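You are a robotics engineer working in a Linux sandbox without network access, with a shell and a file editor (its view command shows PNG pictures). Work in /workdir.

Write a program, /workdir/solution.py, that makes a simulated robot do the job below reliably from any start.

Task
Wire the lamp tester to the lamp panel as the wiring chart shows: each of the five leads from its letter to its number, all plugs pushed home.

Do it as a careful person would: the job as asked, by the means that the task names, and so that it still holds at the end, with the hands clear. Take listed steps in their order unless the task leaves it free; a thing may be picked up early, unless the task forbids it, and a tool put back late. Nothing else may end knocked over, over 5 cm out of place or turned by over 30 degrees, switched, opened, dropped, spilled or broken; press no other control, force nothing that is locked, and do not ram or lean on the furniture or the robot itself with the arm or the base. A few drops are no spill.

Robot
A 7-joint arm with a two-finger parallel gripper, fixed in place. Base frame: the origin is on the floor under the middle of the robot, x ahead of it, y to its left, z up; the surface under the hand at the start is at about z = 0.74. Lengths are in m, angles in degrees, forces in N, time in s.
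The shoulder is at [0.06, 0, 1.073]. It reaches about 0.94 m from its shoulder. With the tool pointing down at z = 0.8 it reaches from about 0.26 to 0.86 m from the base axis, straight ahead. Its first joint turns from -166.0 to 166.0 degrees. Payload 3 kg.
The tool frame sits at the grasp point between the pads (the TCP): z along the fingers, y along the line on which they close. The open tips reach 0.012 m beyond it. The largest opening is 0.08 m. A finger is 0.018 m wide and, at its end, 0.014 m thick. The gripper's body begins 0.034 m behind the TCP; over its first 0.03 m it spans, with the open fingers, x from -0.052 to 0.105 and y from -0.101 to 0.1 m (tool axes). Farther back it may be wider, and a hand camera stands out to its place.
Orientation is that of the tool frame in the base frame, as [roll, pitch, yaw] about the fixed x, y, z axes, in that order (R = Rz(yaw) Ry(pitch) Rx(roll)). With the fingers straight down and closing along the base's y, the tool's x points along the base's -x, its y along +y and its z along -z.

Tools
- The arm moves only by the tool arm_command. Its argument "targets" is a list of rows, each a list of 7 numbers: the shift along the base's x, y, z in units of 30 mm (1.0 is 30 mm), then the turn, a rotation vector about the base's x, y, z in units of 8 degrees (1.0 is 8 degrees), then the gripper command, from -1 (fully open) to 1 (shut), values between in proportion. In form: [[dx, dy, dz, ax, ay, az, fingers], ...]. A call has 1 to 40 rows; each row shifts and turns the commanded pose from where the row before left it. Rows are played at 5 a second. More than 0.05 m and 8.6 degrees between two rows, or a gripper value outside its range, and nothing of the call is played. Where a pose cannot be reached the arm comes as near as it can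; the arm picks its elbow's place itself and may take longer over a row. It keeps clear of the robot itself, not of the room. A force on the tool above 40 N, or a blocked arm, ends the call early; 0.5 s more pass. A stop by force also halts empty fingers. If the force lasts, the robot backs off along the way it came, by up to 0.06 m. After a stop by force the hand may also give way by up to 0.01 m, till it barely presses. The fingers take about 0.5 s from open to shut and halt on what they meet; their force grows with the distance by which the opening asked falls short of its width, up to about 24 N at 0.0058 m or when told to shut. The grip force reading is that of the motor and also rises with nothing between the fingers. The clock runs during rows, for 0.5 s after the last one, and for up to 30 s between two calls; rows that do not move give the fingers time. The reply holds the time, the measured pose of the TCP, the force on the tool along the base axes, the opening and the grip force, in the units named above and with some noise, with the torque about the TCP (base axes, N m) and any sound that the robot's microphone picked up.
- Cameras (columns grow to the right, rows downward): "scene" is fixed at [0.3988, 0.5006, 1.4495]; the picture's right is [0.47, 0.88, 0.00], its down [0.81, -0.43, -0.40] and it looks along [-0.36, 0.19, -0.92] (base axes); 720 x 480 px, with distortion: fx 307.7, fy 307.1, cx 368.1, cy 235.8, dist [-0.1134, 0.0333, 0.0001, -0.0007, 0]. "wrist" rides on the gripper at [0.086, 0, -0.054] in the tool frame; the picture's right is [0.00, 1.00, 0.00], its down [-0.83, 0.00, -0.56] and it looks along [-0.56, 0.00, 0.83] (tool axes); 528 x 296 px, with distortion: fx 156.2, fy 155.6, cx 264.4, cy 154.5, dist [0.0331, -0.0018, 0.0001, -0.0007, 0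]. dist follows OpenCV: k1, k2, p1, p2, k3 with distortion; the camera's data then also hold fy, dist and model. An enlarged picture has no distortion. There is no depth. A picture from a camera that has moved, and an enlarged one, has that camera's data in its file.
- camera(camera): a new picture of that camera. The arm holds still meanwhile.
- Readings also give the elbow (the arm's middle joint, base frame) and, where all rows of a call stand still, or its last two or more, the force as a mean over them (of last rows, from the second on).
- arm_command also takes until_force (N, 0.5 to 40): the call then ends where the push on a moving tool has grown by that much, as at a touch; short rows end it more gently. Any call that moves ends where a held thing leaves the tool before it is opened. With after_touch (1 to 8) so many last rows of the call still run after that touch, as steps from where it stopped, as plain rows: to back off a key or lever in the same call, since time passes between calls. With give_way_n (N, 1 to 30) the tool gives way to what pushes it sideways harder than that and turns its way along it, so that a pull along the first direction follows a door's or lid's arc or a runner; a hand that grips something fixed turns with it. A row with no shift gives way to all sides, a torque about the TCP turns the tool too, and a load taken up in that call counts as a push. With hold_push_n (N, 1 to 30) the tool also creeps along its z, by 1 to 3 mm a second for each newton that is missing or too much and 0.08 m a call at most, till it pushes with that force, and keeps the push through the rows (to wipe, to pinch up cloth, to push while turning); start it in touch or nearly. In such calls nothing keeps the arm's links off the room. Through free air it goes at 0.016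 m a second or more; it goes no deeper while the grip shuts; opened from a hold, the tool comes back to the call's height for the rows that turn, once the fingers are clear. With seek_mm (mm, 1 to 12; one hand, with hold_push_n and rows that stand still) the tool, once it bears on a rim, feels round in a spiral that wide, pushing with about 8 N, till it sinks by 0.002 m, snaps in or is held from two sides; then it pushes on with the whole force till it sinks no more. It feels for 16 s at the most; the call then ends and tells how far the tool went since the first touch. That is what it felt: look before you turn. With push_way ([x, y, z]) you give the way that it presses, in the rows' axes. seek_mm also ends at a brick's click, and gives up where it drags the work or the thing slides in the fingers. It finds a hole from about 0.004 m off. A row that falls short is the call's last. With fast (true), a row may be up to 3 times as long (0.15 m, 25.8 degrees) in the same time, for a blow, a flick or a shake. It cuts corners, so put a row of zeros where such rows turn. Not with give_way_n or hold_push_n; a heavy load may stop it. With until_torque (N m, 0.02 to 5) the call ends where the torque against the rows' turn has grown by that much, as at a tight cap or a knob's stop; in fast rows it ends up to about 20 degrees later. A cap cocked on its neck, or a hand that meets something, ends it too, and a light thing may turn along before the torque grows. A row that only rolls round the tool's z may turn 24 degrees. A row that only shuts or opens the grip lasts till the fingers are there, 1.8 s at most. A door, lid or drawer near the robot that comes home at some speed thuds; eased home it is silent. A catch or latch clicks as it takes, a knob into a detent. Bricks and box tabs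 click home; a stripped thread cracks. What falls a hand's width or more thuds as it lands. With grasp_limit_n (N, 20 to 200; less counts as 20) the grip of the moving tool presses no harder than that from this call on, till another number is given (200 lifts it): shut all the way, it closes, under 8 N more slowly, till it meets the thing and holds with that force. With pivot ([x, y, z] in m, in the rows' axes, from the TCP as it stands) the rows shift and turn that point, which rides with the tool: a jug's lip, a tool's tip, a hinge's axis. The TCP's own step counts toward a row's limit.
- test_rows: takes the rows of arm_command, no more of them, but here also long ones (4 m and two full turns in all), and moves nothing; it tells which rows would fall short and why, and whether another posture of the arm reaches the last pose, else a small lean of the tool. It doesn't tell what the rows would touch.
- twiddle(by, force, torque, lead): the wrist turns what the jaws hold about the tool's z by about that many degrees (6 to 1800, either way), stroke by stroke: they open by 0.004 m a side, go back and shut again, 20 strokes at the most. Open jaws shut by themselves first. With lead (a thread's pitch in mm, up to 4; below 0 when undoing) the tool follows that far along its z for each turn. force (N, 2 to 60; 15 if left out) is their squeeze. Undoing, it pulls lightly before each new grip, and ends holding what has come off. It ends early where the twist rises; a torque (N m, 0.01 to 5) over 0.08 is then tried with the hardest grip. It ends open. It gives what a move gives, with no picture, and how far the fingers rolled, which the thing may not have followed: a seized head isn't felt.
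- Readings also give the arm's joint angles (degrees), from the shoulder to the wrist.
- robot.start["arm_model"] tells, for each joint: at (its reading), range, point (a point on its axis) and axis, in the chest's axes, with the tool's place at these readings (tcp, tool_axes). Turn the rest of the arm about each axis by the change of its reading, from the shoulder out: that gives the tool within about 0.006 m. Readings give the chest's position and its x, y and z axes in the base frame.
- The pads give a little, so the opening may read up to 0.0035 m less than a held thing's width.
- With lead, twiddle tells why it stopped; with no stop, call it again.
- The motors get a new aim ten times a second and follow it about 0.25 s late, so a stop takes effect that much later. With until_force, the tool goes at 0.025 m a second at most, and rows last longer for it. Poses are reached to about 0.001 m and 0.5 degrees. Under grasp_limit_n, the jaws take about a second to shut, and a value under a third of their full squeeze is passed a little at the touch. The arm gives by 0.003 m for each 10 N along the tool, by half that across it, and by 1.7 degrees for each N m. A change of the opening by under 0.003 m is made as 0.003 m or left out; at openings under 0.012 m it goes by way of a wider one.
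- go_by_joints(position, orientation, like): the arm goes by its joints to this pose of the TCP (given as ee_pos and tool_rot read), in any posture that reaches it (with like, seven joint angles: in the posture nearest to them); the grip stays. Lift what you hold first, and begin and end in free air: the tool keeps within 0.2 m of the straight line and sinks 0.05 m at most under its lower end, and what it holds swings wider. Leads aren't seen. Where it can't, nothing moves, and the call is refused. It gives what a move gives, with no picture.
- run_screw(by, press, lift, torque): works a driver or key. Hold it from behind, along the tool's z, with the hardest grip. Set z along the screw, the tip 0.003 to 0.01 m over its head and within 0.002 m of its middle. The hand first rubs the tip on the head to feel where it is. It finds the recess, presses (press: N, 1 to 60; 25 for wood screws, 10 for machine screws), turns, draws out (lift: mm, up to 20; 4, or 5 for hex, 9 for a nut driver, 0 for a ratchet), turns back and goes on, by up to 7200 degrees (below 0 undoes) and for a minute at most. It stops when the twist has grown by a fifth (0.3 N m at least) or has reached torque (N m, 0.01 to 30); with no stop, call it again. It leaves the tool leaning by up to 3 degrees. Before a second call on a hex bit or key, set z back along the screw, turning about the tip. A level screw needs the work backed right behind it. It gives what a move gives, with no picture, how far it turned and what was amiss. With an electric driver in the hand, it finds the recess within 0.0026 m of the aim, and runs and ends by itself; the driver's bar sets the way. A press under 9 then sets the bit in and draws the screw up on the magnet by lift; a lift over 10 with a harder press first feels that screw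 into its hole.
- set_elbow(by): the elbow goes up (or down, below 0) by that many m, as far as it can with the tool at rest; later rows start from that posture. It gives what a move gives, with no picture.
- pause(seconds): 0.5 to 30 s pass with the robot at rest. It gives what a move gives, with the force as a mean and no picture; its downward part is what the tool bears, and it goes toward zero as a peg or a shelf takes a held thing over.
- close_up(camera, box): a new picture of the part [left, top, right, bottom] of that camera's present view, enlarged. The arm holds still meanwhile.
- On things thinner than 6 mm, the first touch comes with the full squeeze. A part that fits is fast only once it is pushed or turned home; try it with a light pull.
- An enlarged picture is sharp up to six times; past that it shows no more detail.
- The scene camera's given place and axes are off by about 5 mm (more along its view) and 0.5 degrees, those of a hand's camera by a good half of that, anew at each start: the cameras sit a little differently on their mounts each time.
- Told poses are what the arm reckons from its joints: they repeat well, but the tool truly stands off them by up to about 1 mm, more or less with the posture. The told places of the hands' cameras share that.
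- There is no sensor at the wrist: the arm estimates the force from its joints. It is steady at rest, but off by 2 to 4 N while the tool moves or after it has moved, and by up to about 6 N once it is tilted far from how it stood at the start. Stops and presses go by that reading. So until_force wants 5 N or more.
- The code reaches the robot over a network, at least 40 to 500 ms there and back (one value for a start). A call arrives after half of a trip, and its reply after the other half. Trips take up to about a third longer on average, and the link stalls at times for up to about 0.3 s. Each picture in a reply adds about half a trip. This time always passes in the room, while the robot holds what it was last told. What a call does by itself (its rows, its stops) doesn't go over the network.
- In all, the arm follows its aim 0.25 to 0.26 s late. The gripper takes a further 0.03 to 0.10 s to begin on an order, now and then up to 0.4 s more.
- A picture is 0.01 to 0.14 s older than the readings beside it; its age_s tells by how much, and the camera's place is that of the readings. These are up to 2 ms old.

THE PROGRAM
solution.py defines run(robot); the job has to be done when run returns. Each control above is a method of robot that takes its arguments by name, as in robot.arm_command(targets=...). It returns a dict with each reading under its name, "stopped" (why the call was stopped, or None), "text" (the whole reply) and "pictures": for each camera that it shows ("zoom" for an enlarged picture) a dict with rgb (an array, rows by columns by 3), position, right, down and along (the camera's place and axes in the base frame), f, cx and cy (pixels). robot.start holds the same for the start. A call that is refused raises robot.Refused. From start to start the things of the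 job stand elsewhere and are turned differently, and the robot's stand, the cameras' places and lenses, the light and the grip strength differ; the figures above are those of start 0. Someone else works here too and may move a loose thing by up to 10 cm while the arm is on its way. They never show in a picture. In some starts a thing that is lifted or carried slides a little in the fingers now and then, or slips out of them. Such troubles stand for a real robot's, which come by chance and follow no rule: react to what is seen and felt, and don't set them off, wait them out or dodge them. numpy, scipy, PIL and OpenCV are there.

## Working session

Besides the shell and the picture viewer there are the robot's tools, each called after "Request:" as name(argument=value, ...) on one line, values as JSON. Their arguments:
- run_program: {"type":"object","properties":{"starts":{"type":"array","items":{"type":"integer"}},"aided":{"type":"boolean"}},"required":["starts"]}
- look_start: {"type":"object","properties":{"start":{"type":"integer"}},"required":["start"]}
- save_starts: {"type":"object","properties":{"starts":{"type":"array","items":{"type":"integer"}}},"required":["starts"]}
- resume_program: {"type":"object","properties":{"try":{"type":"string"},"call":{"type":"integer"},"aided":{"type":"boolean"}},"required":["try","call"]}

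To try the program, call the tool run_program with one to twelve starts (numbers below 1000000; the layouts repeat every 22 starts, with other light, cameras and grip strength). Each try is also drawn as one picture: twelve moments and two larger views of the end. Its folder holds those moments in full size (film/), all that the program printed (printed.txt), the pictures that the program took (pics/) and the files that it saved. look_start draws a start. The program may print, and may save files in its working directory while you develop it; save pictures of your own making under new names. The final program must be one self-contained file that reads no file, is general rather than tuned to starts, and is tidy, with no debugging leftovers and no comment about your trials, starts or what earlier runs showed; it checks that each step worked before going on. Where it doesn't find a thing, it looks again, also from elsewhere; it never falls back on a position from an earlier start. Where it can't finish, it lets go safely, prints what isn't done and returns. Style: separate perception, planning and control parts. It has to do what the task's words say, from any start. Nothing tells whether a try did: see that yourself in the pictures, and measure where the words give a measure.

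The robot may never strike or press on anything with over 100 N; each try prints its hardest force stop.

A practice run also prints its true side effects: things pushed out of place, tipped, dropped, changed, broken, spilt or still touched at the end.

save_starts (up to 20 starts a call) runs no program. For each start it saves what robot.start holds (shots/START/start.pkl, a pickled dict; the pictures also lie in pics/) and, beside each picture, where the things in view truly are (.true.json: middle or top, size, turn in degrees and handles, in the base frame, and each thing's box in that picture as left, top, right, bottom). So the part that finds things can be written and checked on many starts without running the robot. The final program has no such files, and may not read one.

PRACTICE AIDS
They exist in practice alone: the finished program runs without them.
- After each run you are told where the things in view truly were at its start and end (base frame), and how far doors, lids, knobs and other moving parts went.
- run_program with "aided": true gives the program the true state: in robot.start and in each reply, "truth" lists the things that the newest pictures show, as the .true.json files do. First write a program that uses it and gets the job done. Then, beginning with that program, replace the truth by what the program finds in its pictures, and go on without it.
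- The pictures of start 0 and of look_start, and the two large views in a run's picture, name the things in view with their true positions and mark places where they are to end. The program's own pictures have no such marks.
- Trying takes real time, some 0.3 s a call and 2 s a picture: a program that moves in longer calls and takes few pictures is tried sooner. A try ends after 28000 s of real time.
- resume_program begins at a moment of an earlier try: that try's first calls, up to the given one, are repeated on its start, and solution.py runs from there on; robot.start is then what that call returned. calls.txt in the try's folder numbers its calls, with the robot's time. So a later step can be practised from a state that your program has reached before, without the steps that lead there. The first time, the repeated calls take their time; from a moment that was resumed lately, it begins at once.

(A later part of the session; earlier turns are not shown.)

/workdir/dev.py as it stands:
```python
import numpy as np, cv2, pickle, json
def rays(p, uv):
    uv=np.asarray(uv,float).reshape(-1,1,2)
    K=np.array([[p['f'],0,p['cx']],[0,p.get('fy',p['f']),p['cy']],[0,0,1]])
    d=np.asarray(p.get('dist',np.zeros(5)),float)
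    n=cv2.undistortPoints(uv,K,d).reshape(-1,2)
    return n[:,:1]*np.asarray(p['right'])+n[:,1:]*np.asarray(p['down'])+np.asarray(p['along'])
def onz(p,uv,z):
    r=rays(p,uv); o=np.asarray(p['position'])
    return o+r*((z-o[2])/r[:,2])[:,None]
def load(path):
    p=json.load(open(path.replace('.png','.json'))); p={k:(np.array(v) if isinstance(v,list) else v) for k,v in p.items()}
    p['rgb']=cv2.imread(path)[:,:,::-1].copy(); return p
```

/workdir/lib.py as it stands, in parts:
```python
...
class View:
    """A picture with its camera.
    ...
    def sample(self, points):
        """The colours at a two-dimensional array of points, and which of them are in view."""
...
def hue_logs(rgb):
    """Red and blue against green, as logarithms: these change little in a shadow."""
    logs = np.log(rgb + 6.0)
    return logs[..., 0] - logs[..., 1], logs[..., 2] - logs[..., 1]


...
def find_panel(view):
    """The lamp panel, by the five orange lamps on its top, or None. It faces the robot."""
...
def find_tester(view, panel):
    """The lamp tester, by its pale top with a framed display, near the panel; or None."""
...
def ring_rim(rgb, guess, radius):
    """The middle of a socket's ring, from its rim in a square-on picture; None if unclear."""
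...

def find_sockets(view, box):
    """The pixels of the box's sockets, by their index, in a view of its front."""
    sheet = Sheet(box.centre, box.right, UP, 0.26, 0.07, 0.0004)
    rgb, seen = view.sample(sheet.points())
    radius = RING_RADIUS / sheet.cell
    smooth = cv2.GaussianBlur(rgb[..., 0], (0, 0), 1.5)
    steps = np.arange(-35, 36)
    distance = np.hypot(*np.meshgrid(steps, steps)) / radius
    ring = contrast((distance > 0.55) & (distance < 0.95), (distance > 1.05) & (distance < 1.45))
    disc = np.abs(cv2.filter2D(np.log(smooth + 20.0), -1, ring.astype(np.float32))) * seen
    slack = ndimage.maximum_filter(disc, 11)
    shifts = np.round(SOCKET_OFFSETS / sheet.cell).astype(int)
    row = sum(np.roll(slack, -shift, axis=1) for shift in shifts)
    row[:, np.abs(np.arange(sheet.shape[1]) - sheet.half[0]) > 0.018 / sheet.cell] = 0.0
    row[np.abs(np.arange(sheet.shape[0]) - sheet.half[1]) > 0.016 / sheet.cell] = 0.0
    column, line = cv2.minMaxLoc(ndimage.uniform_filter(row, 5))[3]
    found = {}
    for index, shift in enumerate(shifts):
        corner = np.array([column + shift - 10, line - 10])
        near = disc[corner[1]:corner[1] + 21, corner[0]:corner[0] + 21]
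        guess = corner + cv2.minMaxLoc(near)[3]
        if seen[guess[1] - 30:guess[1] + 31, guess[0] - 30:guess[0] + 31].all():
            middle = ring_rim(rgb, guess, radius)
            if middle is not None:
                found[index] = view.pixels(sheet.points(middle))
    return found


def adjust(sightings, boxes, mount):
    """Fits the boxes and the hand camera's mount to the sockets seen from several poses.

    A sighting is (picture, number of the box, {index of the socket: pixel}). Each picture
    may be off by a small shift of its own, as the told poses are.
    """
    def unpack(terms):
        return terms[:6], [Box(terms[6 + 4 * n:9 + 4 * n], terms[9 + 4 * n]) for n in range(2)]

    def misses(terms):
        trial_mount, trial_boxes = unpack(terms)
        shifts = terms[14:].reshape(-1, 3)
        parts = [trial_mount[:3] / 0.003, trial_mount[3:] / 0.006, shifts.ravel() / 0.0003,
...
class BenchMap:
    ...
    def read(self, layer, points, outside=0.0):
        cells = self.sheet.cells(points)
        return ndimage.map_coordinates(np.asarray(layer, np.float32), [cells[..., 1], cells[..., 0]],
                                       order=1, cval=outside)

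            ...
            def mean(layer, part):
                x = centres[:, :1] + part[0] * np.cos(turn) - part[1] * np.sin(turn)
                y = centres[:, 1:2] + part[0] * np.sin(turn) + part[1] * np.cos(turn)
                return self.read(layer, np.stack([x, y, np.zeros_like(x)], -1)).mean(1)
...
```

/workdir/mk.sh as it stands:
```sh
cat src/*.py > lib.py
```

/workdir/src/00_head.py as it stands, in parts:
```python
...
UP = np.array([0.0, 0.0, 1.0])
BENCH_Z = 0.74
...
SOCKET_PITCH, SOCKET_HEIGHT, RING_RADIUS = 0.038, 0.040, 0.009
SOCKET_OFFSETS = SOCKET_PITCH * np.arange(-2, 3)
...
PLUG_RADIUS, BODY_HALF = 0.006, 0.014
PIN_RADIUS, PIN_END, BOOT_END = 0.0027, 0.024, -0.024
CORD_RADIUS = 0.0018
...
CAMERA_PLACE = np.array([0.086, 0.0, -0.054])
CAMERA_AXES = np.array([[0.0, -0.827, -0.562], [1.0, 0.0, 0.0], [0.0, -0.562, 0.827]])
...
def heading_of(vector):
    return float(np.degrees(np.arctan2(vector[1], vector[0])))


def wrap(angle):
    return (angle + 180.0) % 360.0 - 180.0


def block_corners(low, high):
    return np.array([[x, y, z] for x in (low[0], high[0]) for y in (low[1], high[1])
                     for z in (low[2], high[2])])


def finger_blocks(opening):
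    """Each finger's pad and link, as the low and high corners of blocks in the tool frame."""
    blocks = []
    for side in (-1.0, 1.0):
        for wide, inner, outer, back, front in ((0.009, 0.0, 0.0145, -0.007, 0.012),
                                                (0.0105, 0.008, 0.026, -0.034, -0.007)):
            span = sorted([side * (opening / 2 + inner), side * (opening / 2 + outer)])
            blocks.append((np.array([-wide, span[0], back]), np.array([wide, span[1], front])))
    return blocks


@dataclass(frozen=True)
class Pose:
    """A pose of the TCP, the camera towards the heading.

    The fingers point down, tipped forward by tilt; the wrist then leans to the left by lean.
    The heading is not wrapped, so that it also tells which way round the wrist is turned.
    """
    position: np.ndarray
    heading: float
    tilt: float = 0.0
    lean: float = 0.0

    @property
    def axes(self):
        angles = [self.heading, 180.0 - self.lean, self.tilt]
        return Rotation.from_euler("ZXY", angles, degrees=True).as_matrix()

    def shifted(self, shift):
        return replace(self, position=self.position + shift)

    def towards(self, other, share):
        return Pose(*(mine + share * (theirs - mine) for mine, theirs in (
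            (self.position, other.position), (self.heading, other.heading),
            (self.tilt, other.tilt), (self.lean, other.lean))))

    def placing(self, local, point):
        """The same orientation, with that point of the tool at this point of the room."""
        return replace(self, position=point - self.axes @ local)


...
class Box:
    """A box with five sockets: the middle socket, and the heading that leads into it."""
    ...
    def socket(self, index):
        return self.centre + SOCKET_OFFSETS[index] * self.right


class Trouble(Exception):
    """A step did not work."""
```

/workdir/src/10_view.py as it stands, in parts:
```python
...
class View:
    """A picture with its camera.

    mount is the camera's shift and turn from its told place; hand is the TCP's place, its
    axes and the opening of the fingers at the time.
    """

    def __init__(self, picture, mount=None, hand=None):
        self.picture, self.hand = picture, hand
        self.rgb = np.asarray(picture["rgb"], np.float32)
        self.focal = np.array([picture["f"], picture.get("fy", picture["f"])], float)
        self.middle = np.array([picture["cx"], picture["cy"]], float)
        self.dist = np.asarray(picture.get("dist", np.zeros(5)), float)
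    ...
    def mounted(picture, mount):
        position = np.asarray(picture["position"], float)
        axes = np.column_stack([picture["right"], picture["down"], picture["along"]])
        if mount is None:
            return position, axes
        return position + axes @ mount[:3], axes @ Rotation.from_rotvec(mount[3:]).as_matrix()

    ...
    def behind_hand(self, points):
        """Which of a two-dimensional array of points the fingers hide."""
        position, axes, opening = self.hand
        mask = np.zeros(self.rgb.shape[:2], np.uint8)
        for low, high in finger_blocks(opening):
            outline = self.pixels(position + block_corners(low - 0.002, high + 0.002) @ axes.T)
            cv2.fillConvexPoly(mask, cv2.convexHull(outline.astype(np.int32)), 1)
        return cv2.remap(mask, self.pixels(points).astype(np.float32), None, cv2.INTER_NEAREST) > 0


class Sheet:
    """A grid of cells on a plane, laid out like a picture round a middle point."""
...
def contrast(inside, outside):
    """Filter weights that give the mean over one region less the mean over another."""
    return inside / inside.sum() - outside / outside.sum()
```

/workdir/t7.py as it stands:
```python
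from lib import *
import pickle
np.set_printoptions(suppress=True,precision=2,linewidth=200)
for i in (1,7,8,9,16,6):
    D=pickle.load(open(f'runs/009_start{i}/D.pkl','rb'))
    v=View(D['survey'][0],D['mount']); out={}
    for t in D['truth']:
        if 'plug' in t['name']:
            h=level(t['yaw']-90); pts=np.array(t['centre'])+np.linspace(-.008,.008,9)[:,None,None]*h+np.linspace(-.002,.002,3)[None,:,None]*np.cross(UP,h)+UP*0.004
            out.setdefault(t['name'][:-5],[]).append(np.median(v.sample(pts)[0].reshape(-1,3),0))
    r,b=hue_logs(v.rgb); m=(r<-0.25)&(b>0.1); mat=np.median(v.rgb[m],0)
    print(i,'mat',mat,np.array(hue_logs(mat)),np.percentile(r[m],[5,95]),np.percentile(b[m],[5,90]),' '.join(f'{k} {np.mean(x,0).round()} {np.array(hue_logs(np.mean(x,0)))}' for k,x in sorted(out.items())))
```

```bash
cd /workdir && python3 t7.py; cat runs/008_start0/pics/011_zoom.json; grep -E "^ *1[0-2]" runs/008_start0/calls.txt | head -5 | cut -c1-400; grep -A1 CASE runs/008_start0/printed.txt | cut -c1-200
```

```text
1 mat [ 82. 126. 163.] [-0.41  0.25] [-0.48 -0.35] [0.22 0.28] blue [ 79. 109. 185.] [-0.3   0.51] green [ 52. 138.  77.] [-0.91 -0.55] red [194.  78.  75.] [ 0.87 -0.03] white [214. 211. 208.] [ 0.01 -0.02] yellow [231. 194.  70.] [ 0.17 -0.97]
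7 mat [ 85. 135. 174.] [-0.44  0.24] [-0.51 -0.38] [0.22 0.27] blue [ 80. 113. 192.] [-0.33  0.51] green [ 50. 134.  75.] [-0.91 -0.55] red [176.  60.  56.] [ 1.01 -0.06] white [231. 235. 232.] [-0.02 -0.01] yellow [233. 202.  64.] [ 0.14 -1.09]
8 mat [ 86. 149. 197.] [-0.52  0.27] [-0.6  -0.41] [0.24 0.31] blue [ 94. 139. 233.] [-0.37  0.5 ] green [ 52. 153.  91.] [-1.01 -0.49] red [184.  80.  78.] [ 0.79 -0.02] white [224. 248. 252.] [-0.1   0.02] yellow [242. 235. 101.] [ 0.03 -0.81]
9 mat [ 84. 134. 173.] [-0.44  0.25] [-0.52 -0.38] [0.22 0.28] blue [ 54.  93. 169.] [-0.51  0.57] green [ 53. 141.  80.] [-0.92 -0.54] red [168.  65.  76.] [0.89 0.13] white [199. 205. 204.] [-0.03 -0.01] yellow [208. 194. 117.] [ 0.07 -0.48]
16 mat [ 83. 127. 162.] [-0.4   0.23] [-0.48 -0.35] [0.21 0.26] blue [ 88. 115. 186.] [-0.25  0.46] green [ 50. 132.  73.] [-0.89 -0.56] red [191.  79.  75.] [ 0.84 -0.04] white [214. 213. 206.] [ 0.01 -0.03] yellow [225. 191.  72.] [ 0.16 -0.93]
6 mat [ 87. 129. 160.] [-0.37  0.21] [-0.45 -0.32] [0.18 0.24] blue [ 77. 108. 186.] [-0.32  0.52] green [ 54. 136.  72.] [-0.87 -0.61] red [193.  69.  63.] [ 0.98 -0.09] white [227. 218. 205.] [ 0.04 -0.06] yellow [251. 211.  81.] [ 0.17 -0.92]
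{"position": [0.3009, 0.6208, 0.846], "right": [0.644, 0.765, -0.0047], "down": [0.7632, -0.6418, 0.0755], "along": [0.0548, -0.0521, -0.9971], "f": 628.5, "cx": 261.2, "cy": -65.9, "age_s": 0.073}10 14.8 s arm_command
11 16.6 s arm_command
12 17.7 s arm_command
100 153.2 s camera
101 154.4 s arm_command
CASE 0 0 0 0 tip [9.4 0.3 0.5] F [-1.9 -0.5  0.4] : snap
stopped in row 29: the  stopped in row 29: the force on the tool 0.0113 
--
CASE 1.5 0 0 0 tip [9.4 0.4 0.1] F [-4.  -4.5  2.1] : snap
stopped in row 29: the  stopped in row 29: the force on the tool 0.0113 ['stopped', 'text', 'clock', 'ee_pos', 'tool_rot', 'ft_force', 'ft_torque', 'width', 'grasp_force', 'joint angles', 'elbow', "jo
--
CASE 0 1.5 0 0 tip [ 9.6 -0.2  0.6] F [-3.   0.5 -1.5] : snap
stopped in row 29: the  stopped in row 29: the force on the tool 0.0112 
--
CASE 2.5 0 0 0 tip [0.5 2.7 1. ] F [-0.9  0.8 -1.6] False stopped in row 21: the force on the tool 0.0113 
    [([0.285, 0.613, 0.78], -134.0, 90), ([0.36, 0.629, 0.746], -138.0, 90)]
--
CASE 0 -2.5 0 0 tip [ 0.5  1.  -2.6] F [-2.7  0.3  1. ] False stopped in row 22: the force on the tool 0.0113 
    [([0.284, 0.611, 0.777], -134.0, 90), ([0.36, 0.629, 0.746], -138.0, 90)]
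--
CASE 0 0 6 0 tip [ 5.1 -0.1 -0.1] F [ 0.2  0.2 -0.4] False stopped in row 25: the force on the tool 0.0113 
    [([0.28, 0.614, 0.777], -134.0, 97), ([0.36, 0.629, 0.746], -139.0, 90)]
--
CASE 0 0 12 0 tip [ 3.2 -0.  -0.8] F [-2.8  1.7 -2.9] False stopped in row 25: the force on the tool 0.0113 
    [([0.282, 0.613, 0.774], -134.0, 105), ([0.36, 0.629, 0.746], -140.0, 90)]
--
CASE 0 0 0 8 tip [ 4.8 -0.3 -0.6] F [-3.3 -1.3  1.7] False stopped in row 26: the force on the tool 0.0113 
    [([0.283, 0.616, 0.779], -126.0, 92), ([0.36, 0.629, 0.746], -140.0, 90)]
--
CASE -3.5 0 0 0 tip [11.4 -0.3  0.3] F [-0.8  0.8  1.5] : snap
stopped in row 34: the  stopped in row 34: the force on the tool 0.0112 
--
CASE 0 3.5 0 0 tip [1.9 0.7 4.1] F [-2.7 -0.7  1.6] False stopped in row 23: the force on the tool 0.0113 
    [([0.284, 0.611, 0.784], -135.0, 90), ([0.36, 0.629, 0.746], -144.0, 90)]
```

```bash
cd /workdir && cat > src/45_plugs.py <<'EOF'
# ---- one plug from near by ------------------------------------------------------------

HUES = {"red": 0.0, "yellow": -82.0, "green": -150.0, "blue": 125.0}


def colour_of(rgb):
    """The name of the lead's colour that these pixels are nearest to."""
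    red, blue = hue_logs(np.median(np.reshape(rgb, (-1, 3)), axis=0))
    if np.hypot(red, blue) < 0.27:
        return "white"
    return min(HUES, key=lambda name: abs(wrap(heading_of([red, blue]) - HUES[name])))


def plug_edges(eye):
    """Points on the edges of a plug that show from the eye, and how each edge runs there."""
    ahead = np.array([1.0, 0.0, 0.0])
    angles = np.radians(22.5 + 45.0 * np.arange(9))
    corners = np.column_stack([0 * angles, np.cos(angles), np.sin(angles)]) * PLUG_RADIUS / np.cos(angles[0])
    facing = (corners[:-1] + corners[1:]) @ eye / (2 * PLUG_RADIUS) > PLUG_RADIUS
    end = ahead * BODY_HALF
    lines = []
    for n in range(8):
        if facing[n] or facing[n - 1]:
            lines.append((corners[n] - end, corners[n] + end, 14))
        if facing[n]:
            lines += [(corners[n] + way * end, corners[n + 1] + way * end, 6) for way in (-1, 1)]
    flank = np.cross(ahead, eye) / np.linalg.norm(eye[1:])
    lines += [(way * PIN_RADIUS * flank + end, way * PIN_RADIUS * flank + end + 0.007 * ahead, 4)
              for way in (-1, 1)]
    points = [a + np.outer((np.arange(count) + 0.5) / count, b - a) for a, b, count in lines]
    runs = [np.tile((b - a) / np.linalg.norm(b - a), (count, 1)) for a, b, count in lines]
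    return np.vstack(points), np.vstack(runs)


class PlugGauge:
    """Fits the edges of a plug to an enlarged picture, from where the plug is expected."""

    def __init__(self, view, expected):
        self.view, self.expected = view, expected
        eye = expected.local(view.position)
        self.points, runs = plug_edges(eye)
        tangents = view.pixels(expected.at(self.points + 0.001 * runs)) - view.pixels(expected.at(self.points))
        self.normals = tangents[:, ::-1] * [1.0, -1.0] / np.linalg.norm(tangents, axis=1, keepdims=True)
        self.pixel = np.linalg.norm(eye) / view.focal[0]

    def moved(self, terms):
        """The plug shifted ahead, left and up, and then tipped up and turned left."""
        turn = Rotation.from_euler("zy", [terms[4], -terms[3]], degrees=True).as_matrix()
        return Frame(self.expected.at(np.asarray(terms[:3])), self.expected.axes @ turn)

    def sharpness(self, trials, blur):
        """For each trial, how well the plug's edges lie on edges of the picture."""
        smooth = cv2.GaussianBlur(np.sqrt(self.view.rgb + 10.0), (0, 0), max(blur / self.pixel, 0.8))
        turns = Rotation.from_euler("zy", trials[:, [4, 3]] * [1.0, -1.0], degrees=True).as_matrix()
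        pixels = self.view.pixels(self.expected.at(self.points @ turns.transpose(0, 2, 1) + trials[:, None, :3]))
        reach = max(blur / self.pixel, 1.0) * self.normals
        sides = [cv2.remap(smooth, (pixels + way * reach).astype(np.float32), None, cv2.INTER_CUBIC,
                           borderMode=cv2.BORDER_REPLICATE) for way in (-1, 1)]
        step = np.linalg.norm(sides[0] - sides[1], axis=-1)
        return (step / (step + 2.0)).mean(1)

    def fit(self, spans):
        """The plug's place, within these spans of the five terms, and how well it fits."""
        spans = np.asarray(spans, float)
        grain = np.array([0.0006, 0.0005, 0.002, 5.0, 3.0])
        counts = np.floor(spans / grain).astype(int)
        terms, blur = np.zeros(5), 0.0004
        for _ in range(7):
            offsets = np.meshgrid(*[np.arange(-count, count + 1) for count in counts])
            trials = terms + np.reshape(offsets, (5, -1)).T * grain
            trials = trials[(np.abs(trials) <= spans + 1e-9).all(1)]
            scores = self.sharpness(trials, blur) - 0.004 * ((trials / (spans + 1e-9)) ** 2).sum(1)
            terms, score = trials[scores.argmax()], float(scores.max())
            counts, grain, blur = 2 * (spans > 0), 0.55 * grain, max(0.7 * blur, 0.00015)
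        return terms, score

    def colour(self, plug):
        along, across = np.meshgrid(np.linspace(0.002, 0.012, 8), np.linspace(-0.004, 0.004, 7))
        return colour_of(self.view.sample(plug.at(np.stack([along, across, 0 * along + 0.005], -1)))[0])


EOF
python3 - <<'EOF'
s=open('/workdir/src/00_head.py').read()
s=s.replace('''@dataclass(frozen=True)
class Pose:''','''@dataclass(frozen=True)
class Frame:
    """The place of a thing and its axes, as columns. A plug's are its pin, its left and its up."""
    origin: np.ndarray
    axes: np.ndarray

    @classmethod
    def level(cls, origin, heading):
        return cls(origin, np.column_stack([level(heading), level(heading + 90.0), UP]))

    def at(self, local):
        return self.origin + np.asarray(local) @ self.axes.T

    def local(self, points):
        return (np.asarray(points) - self.origin) @ self.axes

    def carrying(self, inner):
        """A frame that is given within this one, as seen from the room."""
        return Frame(self.at(inner.origin), self.axes @ inner.axes)

    def holding(self, outer):
        """A frame of the room, as seen from within this one."""
        return Frame(self.local(outer.origin), self.axes.T @ outer.axes)


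@dataclass(frozen=True)
class Pose:''')
open('/workdir/src/00_head.py','w').write(s)
EOF
sh mk.sh; cat > t10.py <<'EOF'
from lib import *
from dev import load
import time
np.set_printoptions(suppress=True,precision=2,linewidth=200)
mount=np.array([.0043,-.0003,.0013,-.0063,-.0013,-.0042]); ims=[]
for n in ('011','027','042','057','068','079','091','103','116','131','142'):
    p=load(f'runs/008_start0/pics/{n}_zoom.png'); R=np.column_stack([p['right'],p['down'],p['along']])@CAMERA_AXES.T
    hand=Frame(p['position']-R@CAMERA_PLACE,R)
    P=Pose(np.zeros(3),0,30); held=Frame(P.position,P.axes).holding(Frame.level(np.array([.006,0,-.0098]),0))
    v=View(p,mount); t=time.time(); g=PlugGauge(v,hand.carrying(held)); terms,sc=g.fit([.009,.001,.006,15,2])
    pl=g.moved(terms); print(n,terms*[1e3,1e3,1e3,1,1],round(sc,3),g.colour(pl),round(time.time()-t,2))
    im=p['rgb'].copy()
    for u in v.pixels(pl.at(g.points)): cv2.circle(im,tuple(np.round(u*16).astype(int)),14,(255,255,0),-1,cv2.LINE_AA,4)
    ims.append(im[:,160:370])
cv2.imwrite('v/a.png',cv2.resize(np.hstack(ims[:2]+ims[7:9]),None,fx=1.7,fy=1.7)[:,:,::-1])
EOF
python3 t10.py
```

```text
011 [ 3.45 -0.72 -1.96 15.    0.07] 0.414 blue 0.36
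027 [ 3.14 -0.74 -2.73 15.   -0.21] 0.4 blue 0.26
042 [ 2.53 -0.59 -3.56 15.    0.29] 0.362 blue 0.26
057 [ 0.47 -0.88 -1.82 -0.08 -0.08] 0.457 blue 0.37
068 [ 2.87 -0.6  -2.95 15.    0.63] 0.371 blue 0.27
079 [ 2.24 -0.57 -4.11 15.    0.49] 0.353 blue 0.27
091 [ 0.11 -0.8  -0.23  3.83  0.68] 0.431 blue 0.37
103 [-0.57 -0.79 -0.04  3.1   0.84] 0.426 blue 0.43
116 [-0.17 -0.86  0.56  4.03  0.42] 0.454 blue 0.39
131 [-1.36 -0.79 -1.62  1.22  0.21] 0.454 blue 0.4
142 [-1.77 -0.71 -2.13  0.46  0.95] 0.45 blue 0.37
```

View /workdir/v/a.png

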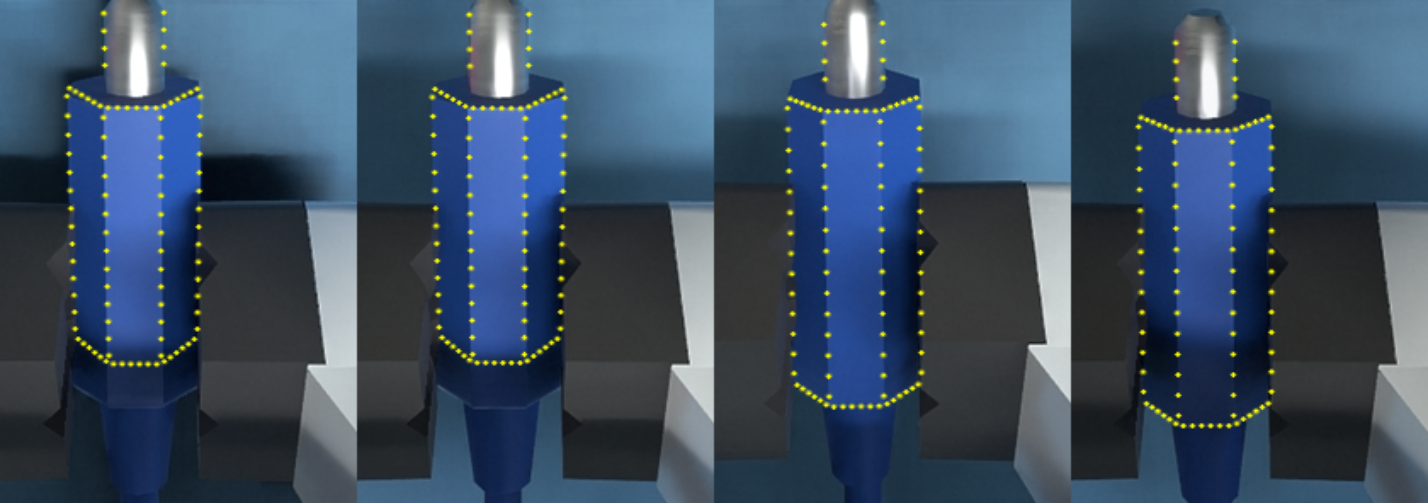

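```bash
cd /workdir && python3 - <<'EOF'
s=open('/workdir/src/45_plugs.py').read()
a=s.index('def plug_edges'); b=s.index('    def colour(self, plug)')
s=s[:a]+'''def plug_edges(eye):
    """Points on the edges of a plug that show from the eye, and how each edge runs there."""
    ahead = np.array([1.0, 0.0, 0.0])
    angles = np.radians(22.5 + 45.0 * np.arange(9))
    corners = np.column_stack([0 * angles, np.cos(angles), np.sin(angles)]) * PLUG_RADIUS / np.cos(angles[0])
    towards = (corners[:-1] + corners[1:]) @ eye / (2 * PLUG_RADIUS)
    facing, end = towards > PLUG_RADIUS, ahead * BODY_HALF
    lines = []
    for n in range(8):
        if facing[n] or facing[n - 1]:
            lines.append((corners[n] - end, corners[n] + end, 10))
        if facing[n]:
            lines += [(corners[n] + way * end, corners[n + 1] + way * end, 6) for way in (-1, 1)]
        elif eye[0] > 2 * BODY_HALF and towards[n] > -0.9 * np.linalg.norm(eye[1:]):
            lines.append((corners[n] + end, corners[n + 1] + end, 4))
    flank = np.cross(ahead, eye) / np.linalg.norm(eye[1:])
    for side in (-flank, flank):
        lines += [(PIN_RADIUS * side + end, PIN_RADIUS * side + (PIN_END - 0.002) * ahead, 4),
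                  (PIN_RADIUS * side + (PIN_END - 0.0015) * ahead, 0.0015 * side + PIN_END * ahead, 2),
                  (0.0038 * side - (BODY_HALF + 0.002) * ahead, 0.003 * side + BOOT_END * ahead, 6)]
    points = [a + np.outer((np.arange(count) + 0.5) / count, b - a) for a, b, count in lines]
    runs = [np.tile((b - a) / np.linalg.norm(b - a), (count, 1)) for a, b, count in lines]
    return np.vstack(points), np.vstack(runs)


class PlugGauge:
    """Fits the edges of a plug to an enlarged picture, from where the plug is expected.

    Five terms tell how the plug differs from that: its shift ahead, left and up, how far
    its pin is tipped up and how far it is turned to the left.
    """
    GRAIN = np.array([0.0006, 0.0005, 0.002, 4.0, 3.0])

    def __init__(self, view, expected):
        self.view, self.expected = view, expected
        eye = expected.local(view.position)
        self.points, runs = plug_edges(eye)
        tangents = view.pixels(expected.at(self.points + 0.001 * runs)) - view.pixels(expected.at(self.points))
        self.normals = tangents[:, ::-1] * [1.0, -1.0] / np.linalg.norm(tangents, axis=1, keepdims=True)
        self.pixel = np.linalg.norm(eye) / view.focal[0]
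        self.tints = np.dstack([0.5 * np.log(view.rgb.mean(-1) + 12.0), *hue_logs(view.rgb + 10.0)])

    def moved(self, terms):
        turn = Rotation.from_euler("zy", [terms[4], -terms[3]], degrees=True).as_matrix()
        return Frame(self.expected.at(terms[:3]), self.expected.axes @ turn)

    def sharpness(self, trials, blur):
        """For each trial, how well the plug's edges lie on edges of the picture."""
        spread = max(blur / self.pixel, 1.0)
        smooth = cv2.GaussianBlur(self.tints, (0, 0), spread)
        turns = Rotation.from_euler("zy", trials[:, [4, 3]] * [1.0, -1.0], degrees=True).as_matrix()
        pixels = self.view.pixels(self.expected.at(self.points @ turns.transpose(0, 2, 1) + trials[:, None, :3]))
        sides = [cv2.remap(smooth, (pixels + way * spread * self.normals).astype(np.float32), None,
                           cv2.INTER_CUBIC, borderMode=cv2.BORDER_REPLICATE) for way in (-1, 1)]
        step = np.linalg.norm(sides[0] - sides[1], axis=-1)
        return (step / (step + 0.15)).mean(1)

    def search(self, middle, counts, grain, spans, blur):
        offsets = np.meshgrid(*[np.arange(-count, count + 1) for count in counts])
        trials = middle + np.reshape(offsets, (5, -1)).T * grain
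        trials = trials[(np.abs(trials) <= spans + 1e-9).all(1)]
        scores = self.sharpness(trials, blur) - 0.004 * ((trials / (spans + 1e-9)) ** 2).sum(1)
        order = np.argsort(-scores)
        return trials[order], scores[order]

    def fit(self, spans):
        """The five terms, each within its span, and how well they fit."""
        spans = np.asarray(spans, float)
        trials, _ = self.search(np.zeros(5), (spans // self.GRAIN).astype(int), self.GRAIN, spans, 0.0003)
        fits = []
        while len(trials) and len(fits) < 3:
            terms, grain = trials[0], self.GRAIN
            trials = trials[(np.abs(trials - terms) > 2.1 * self.GRAIN).any(1)]
            for _ in range(5):
                grain = 0.55 * grain
                near, scores = self.search(terms, (spans > 0) * [2, 1, 2, 2, 1], grain, spans, 0.00015)
                terms = near[0]
            fits.append((terms, float(scores[0])))
        return max(fits, key=lambda fit: fit[1])

'''+s[b:]
open('/workdir/src/45_plugs.py','w').write(s)
EOF
sh mk.sh; python3 t10.py
```

```text
011 [ 0.89 -0.78 -0.77  0.2   0.63] 0.527 blue 0.51
027 [ 0.71 -0.79 -1.45  0.99  0.41] 0.511 blue 0.41
042 [ 0.58 -0.71 -1.42  1.8   0.97] 0.5 blue 0.4
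057 [ 0.57 -0.87 -1.6   0.    0.  ] 0.505 blue 0.39
068 [ 0.39 -0.68 -1.42  0.37  1.43] 0.503 blue 0.39
079 [ 0.16 -0.74 -1.2   0.46  1.43] 0.494 blue 0.43
091 [-0.42 -0.78 -0.67  1.7   0.76] 0.489 blue 0.43
103 [-0.71 -0.81 -0.26  2.81  0.89] 0.49 blue 0.41
116 [-0.91 -0.83 -0.84  2.44  0.56] 0.486 blue 0.4
131 [-0.9  -0.86 -0.31  1.34  0.22] 0.495 blue 0.41
142 [-1.16 -0.77 -1.04  1.8   1.02] 0.495 blue 0.44
```

View /workdir/v/a.png

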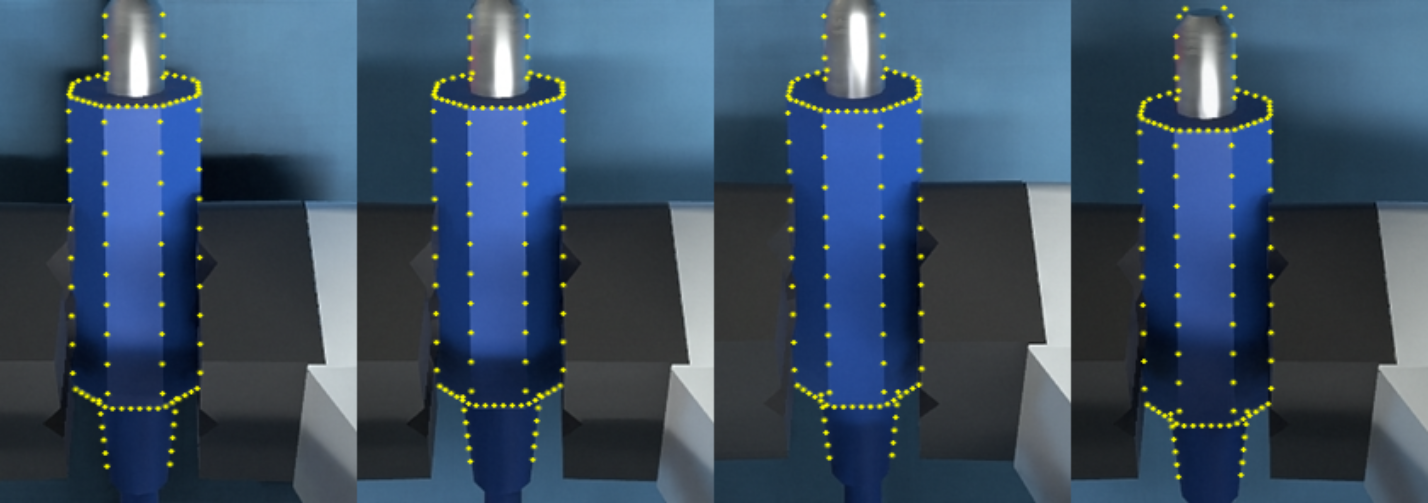

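```bash
cd /workdir && python3 - <<'EOF'
def sub(path,old,new):
    s=open(path).read(); assert old in s,(path,old); open(path,'w').write(s.replace(old,new))
sub('src/00_head.py','''        for wide, inner, outer, back, front in ((0.009, 0.0, 0.0145, -0.007, 0.012),
                                                (0.0105, 0.008, 0.026, -0.034, -0.007)):''','''        for wide, inner, outer, back, front in ((0.009, 0.0, 0.0145, -0.007, 0.012),
                                                (0.0105, 0.008, 0.021, -0.016, -0.007),
                                                (0.0105, 0.008, 0.026, -0.034, -0.016)):''')
sub('src/00_head.py','PIN_RADIUS, PIN_END, BOOT_END = 0.0027','PIN_RADIUS, PIN_END, BOOT_END = 0.0026')
sub('src/00_head.py','''    def shifted(self, shift):''','''    @property
    def frame(self):
        return Frame(self.position, self.axes)

    def shifted(self, shift):''')
sub('src/00_head.py','''class Trouble(Exception):''','''@dataclass(eq=False)
class Socket:
    """A socket, the colour of the lead that belongs in it, and whether a plug sits in it."""
    name: str
    mouth: Frame
    colour: str
    filled: bool = False

    @property
    def heading(self):
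        return heading_of(self.mouth.axes[:, 0])

    def plug(self, gap=0.0, roll=0.0):
        """Where a plug is that stands that far short of home."""
        axes = self.mouth.axes @ Rotation.from_euler("x", -roll, degrees=True).as_matrix()
        return Frame(self.mouth.at([-BODY_HALF - gap, 0.0, 0.0]), axes)


class Trouble(Exception):''')
sub('src/45_plugs.py','(0.0038 * side - (BODY_HALF + 0.002) * ahead, 0.003 * side','(0.0036 * side - (BODY_HALF + 0.002) * ahead, 0.0028 * side')
sub('src/10_view.py','''    mount is the camera's shift and turn from its told place; hand is the TCP's place, its
    axes and the opening of the fingers at the time.''','''    mount is the camera's shift and turn from its told place; hand is the tool's frame and
    the opening of the fingers at the time.''')
sub('src/10_view.py','''        position, axes, opening = self.hand''','''        tool, opening = self.hand''')
sub('src/10_view.py','''self.pixels(position + block_corners(low - 0.002, high + 0.002) @ axes.T)''','''self.pixels(tool.at(block_corners(low - 0.002, high + 0.002)))''')
s=open('src/20_boxes.py').read()
a=s.index('def find_sockets'); 
s=s[:a]+'''def find_sockets(view, box):
    """The pixels of the box's sockets, by their index, in a view of its front."""
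    sheet = Sheet(box.centre, box.right, UP, 0.26, 0.07, 0.0004)
    rgb, seen = view.sample(sheet.points())
    radius = RING_RADIUS / sheet.cell
    smooth = cv2.GaussianBlur(rgb[..., 0], (0, 0), 1.5)
    steps = np.arange(-35, 36)
    distance = np.hypot(*np.meshgrid(steps, steps)) / radius
    ring = contrast((distance > 0.55) & (distance < 0.95), (distance > 1.05) & (distance < 1.45))
    disc = np.abs(cv2.filter2D(np.log(smooth + 20.0), -1, ring.astype(np.float32))) * seen
    slack = ndimage.maximum_filter(disc, 11)
    shifts = np.round(SOCKET_OFFSETS / sheet.cell).astype(int)
    row = ndimage.uniform_filter(sum(np.roll(slack, -shift, axis=1) for shift in shifts), 5)
    row[:, np.abs(np.arange(sheet.shape[1]) - sheet.half[0]) > 0.018 / sheet.cell] = 0.0
    row[np.abs(np.arange(sheet.shape[0]) - sheet.half[1]) > 0.018 / sheet.cell] = 0.0
    best = {}
    for _ in range(3):
        column, line = cv2.minMaxLoc(row)[3]
        if row[line, column] <= 0.0 or len(best) >= 4:
            break
        row[line - 15:line + 16] = 0.0
        found = {}
        for index, shift in enumerate(shifts):
            corner = np.array([column + shift - 10, line - 10])
            guess = corner + cv2.minMaxLoc(disc[corner[1]:corner[1] + 21, corner[0]:corner[0] + 21])[3]
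            if seen[guess[1] - 30:guess[1] + 31, guess[0] - 30:guess[0] + 31].all():
                middle = ring_rim(rgb, guess, radius)
                if middle is not None:
                    found[index] = view.pixels(sheet.points(middle))
        best = max(best, found, key=len)
    return best


def adjust(sightings, boxes):
    """Fits the hand camera's mount and the boxes to the sockets seen from several poses.

    A sighting is (picture, number of the box, {index of the socket: pixel}). Each picture
    may be off by a small shift of its own, as the told poses are. Also gives the misfit,
    which is below 1 where the sightings agree.
    """
    start = np.concatenate([np.zeros(6)] + [[*box.centre, box.heading] for box in boxes]
                           + [np.zeros(3 * len(sightings))])
    spread = np.array([0.003] * 3 + [0.006] * 3 + [0.03, 0.03, 0.03, 5.0] * 2 + [0.0003] * 3 * len(sightings))

    def unpack(terms):
        return terms[:6], [Box(terms[6 + 4 * n:9 + 4 * n], terms[9 + 4 * n]) for n in range(2)]

    def misses(terms):
        mount, trials = unpack(terms)
        heights = [box.centre[2] - BENCH_Z - SOCKET_HEIGHT for box in trials]
        parts = [(terms - start) / spread, [(heights[0] - heights[1]) / 0.0005, heights[0] / 0.002]]
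        for (picture, number, pixels), shift in zip(sightings, terms[14:].reshape(-1, 3)):
            position, axes = View.mounted(picture, mount)
            local = (np.array([trials[number].socket(i) for i in pixels]) - position - shift) @ axes
            seen = (np.array(list(pixels.values())) - [picture["cx"], picture["cy"]]) / picture["f"]
            parts.append(((local[:, :2] / local[:, 2:] - seen) / 0.0008).ravel())
        return np.concatenate(parts)

    rough = least_squares(misses, start, x_scale=spread)
    fit = least_squares(misses, rough.x, x_scale=spread, loss="soft_l1", f_scale=2.0)
    return *unpack(fit.x), float(np.sqrt(np.mean(fit.fun ** 2)))


'''
open('src/20_boxes.py','w').write(s)
EOF
sh mk.sh; cat > t9.py <<'EOF'
from lib import *
import pickle
np.set_printoptions(suppress=True,precision=1,linewidth=200)
for i in (1,7,8,9,16,6):
    D=pickle.load(open(f'runs/009_start{i}/D.pkl','rb'))
    v=View(D['boxes']); panel,s1=find_panel(v); tester,s2=find_tester(v,panel); boxes=[tester,panel]; mount=None; S=[]; out=''
    for k in (0,1,2,5,4,3):
        p,n,_=D['S'][k]; px=find_sockets(View(p,mount),boxes[n])
        if len(px)>=3: S.append((p,n,px)); mount,boxes,rms=adjust(S,boxes)
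        out+=f' {len(px)}/{rms:.2f}'
    print(i,out,mount*1000,[(b.centre*1000,round(b.heading,2)) for b in boxes],(boxes[1].centre-boxes[0].centre)@np.array([level(45),level(135)]).T*1000)
EOF
python3 t9.py
```

```text
1  5/0.10 5/0.15 5/0.21 5/0.19 5/0.20 4/0.19 [ 1.5  2.   0.1  1.2 -0.3 -1.5] [(array([301.8, 521.7, 779.7]), np.float64(135.05)), (array([462. , 681.3, 779.7]), np.float64(135.03))] [226.1  -0.4]
7  5/0.17 5/0.25 5/0.32 5/0.30 5/0.28 4/0.28 [ 3.6  0.2  3.7  3.9 -0.2 -0.2] [(array([194.7, 485.9, 779.9]), np.float64(135.17)), (array([354.1, 646.3, 780.1]), np.float64(135.19))] [226.2   0.7]
8  5/0.13 5/0.30 5/0.34 5/0.31 5/0.34 4/0.34 [-4.4  0.3  2.1 -0.1 -2.9 -2.5] [(array([124.8, 556.7, 779.7]), np.float64(135.0)), (array([284.7, 716.5, 779.7]), np.float64(135.0))] [226.1  -0. ]
9  5/0.24 5/0.25 5/0.30 5/0.29 5/0.28 4/0.32 [-1.  -2.3 -3.7 -3.7 -2.8  5.3] [(array([160.5, 450.9, 780.3]), np.float64(135.06)), (array([319.9, 610.7, 780.5]), np.float64(135.08))] [225.8   0.3]
16  5/0.29 5/0.30 5/0.32 5/0.29 5/0.29 4/0.29 [ 1.3 -2.4 -2.6  0.5  6.3 -0.6] [(array([266.6, 556.3, 779.3]), np.float64(135.09)), (array([426.1, 716.1, 779.3]), np.float64(135.1))] [225.8   0.1]
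6  5/0.17 5/0.18 5/0.26 5/0.24 5/0.26 4/0.25 [ 1.7  1.8  1.6 -4.9  1.5 -0.2] [(array([ 89.4, 520.4, 779.5]), np.float64(135.13)), (array([249.2, 680.2, 779.5]), np.float64(135.13))] [226.   0.]
```

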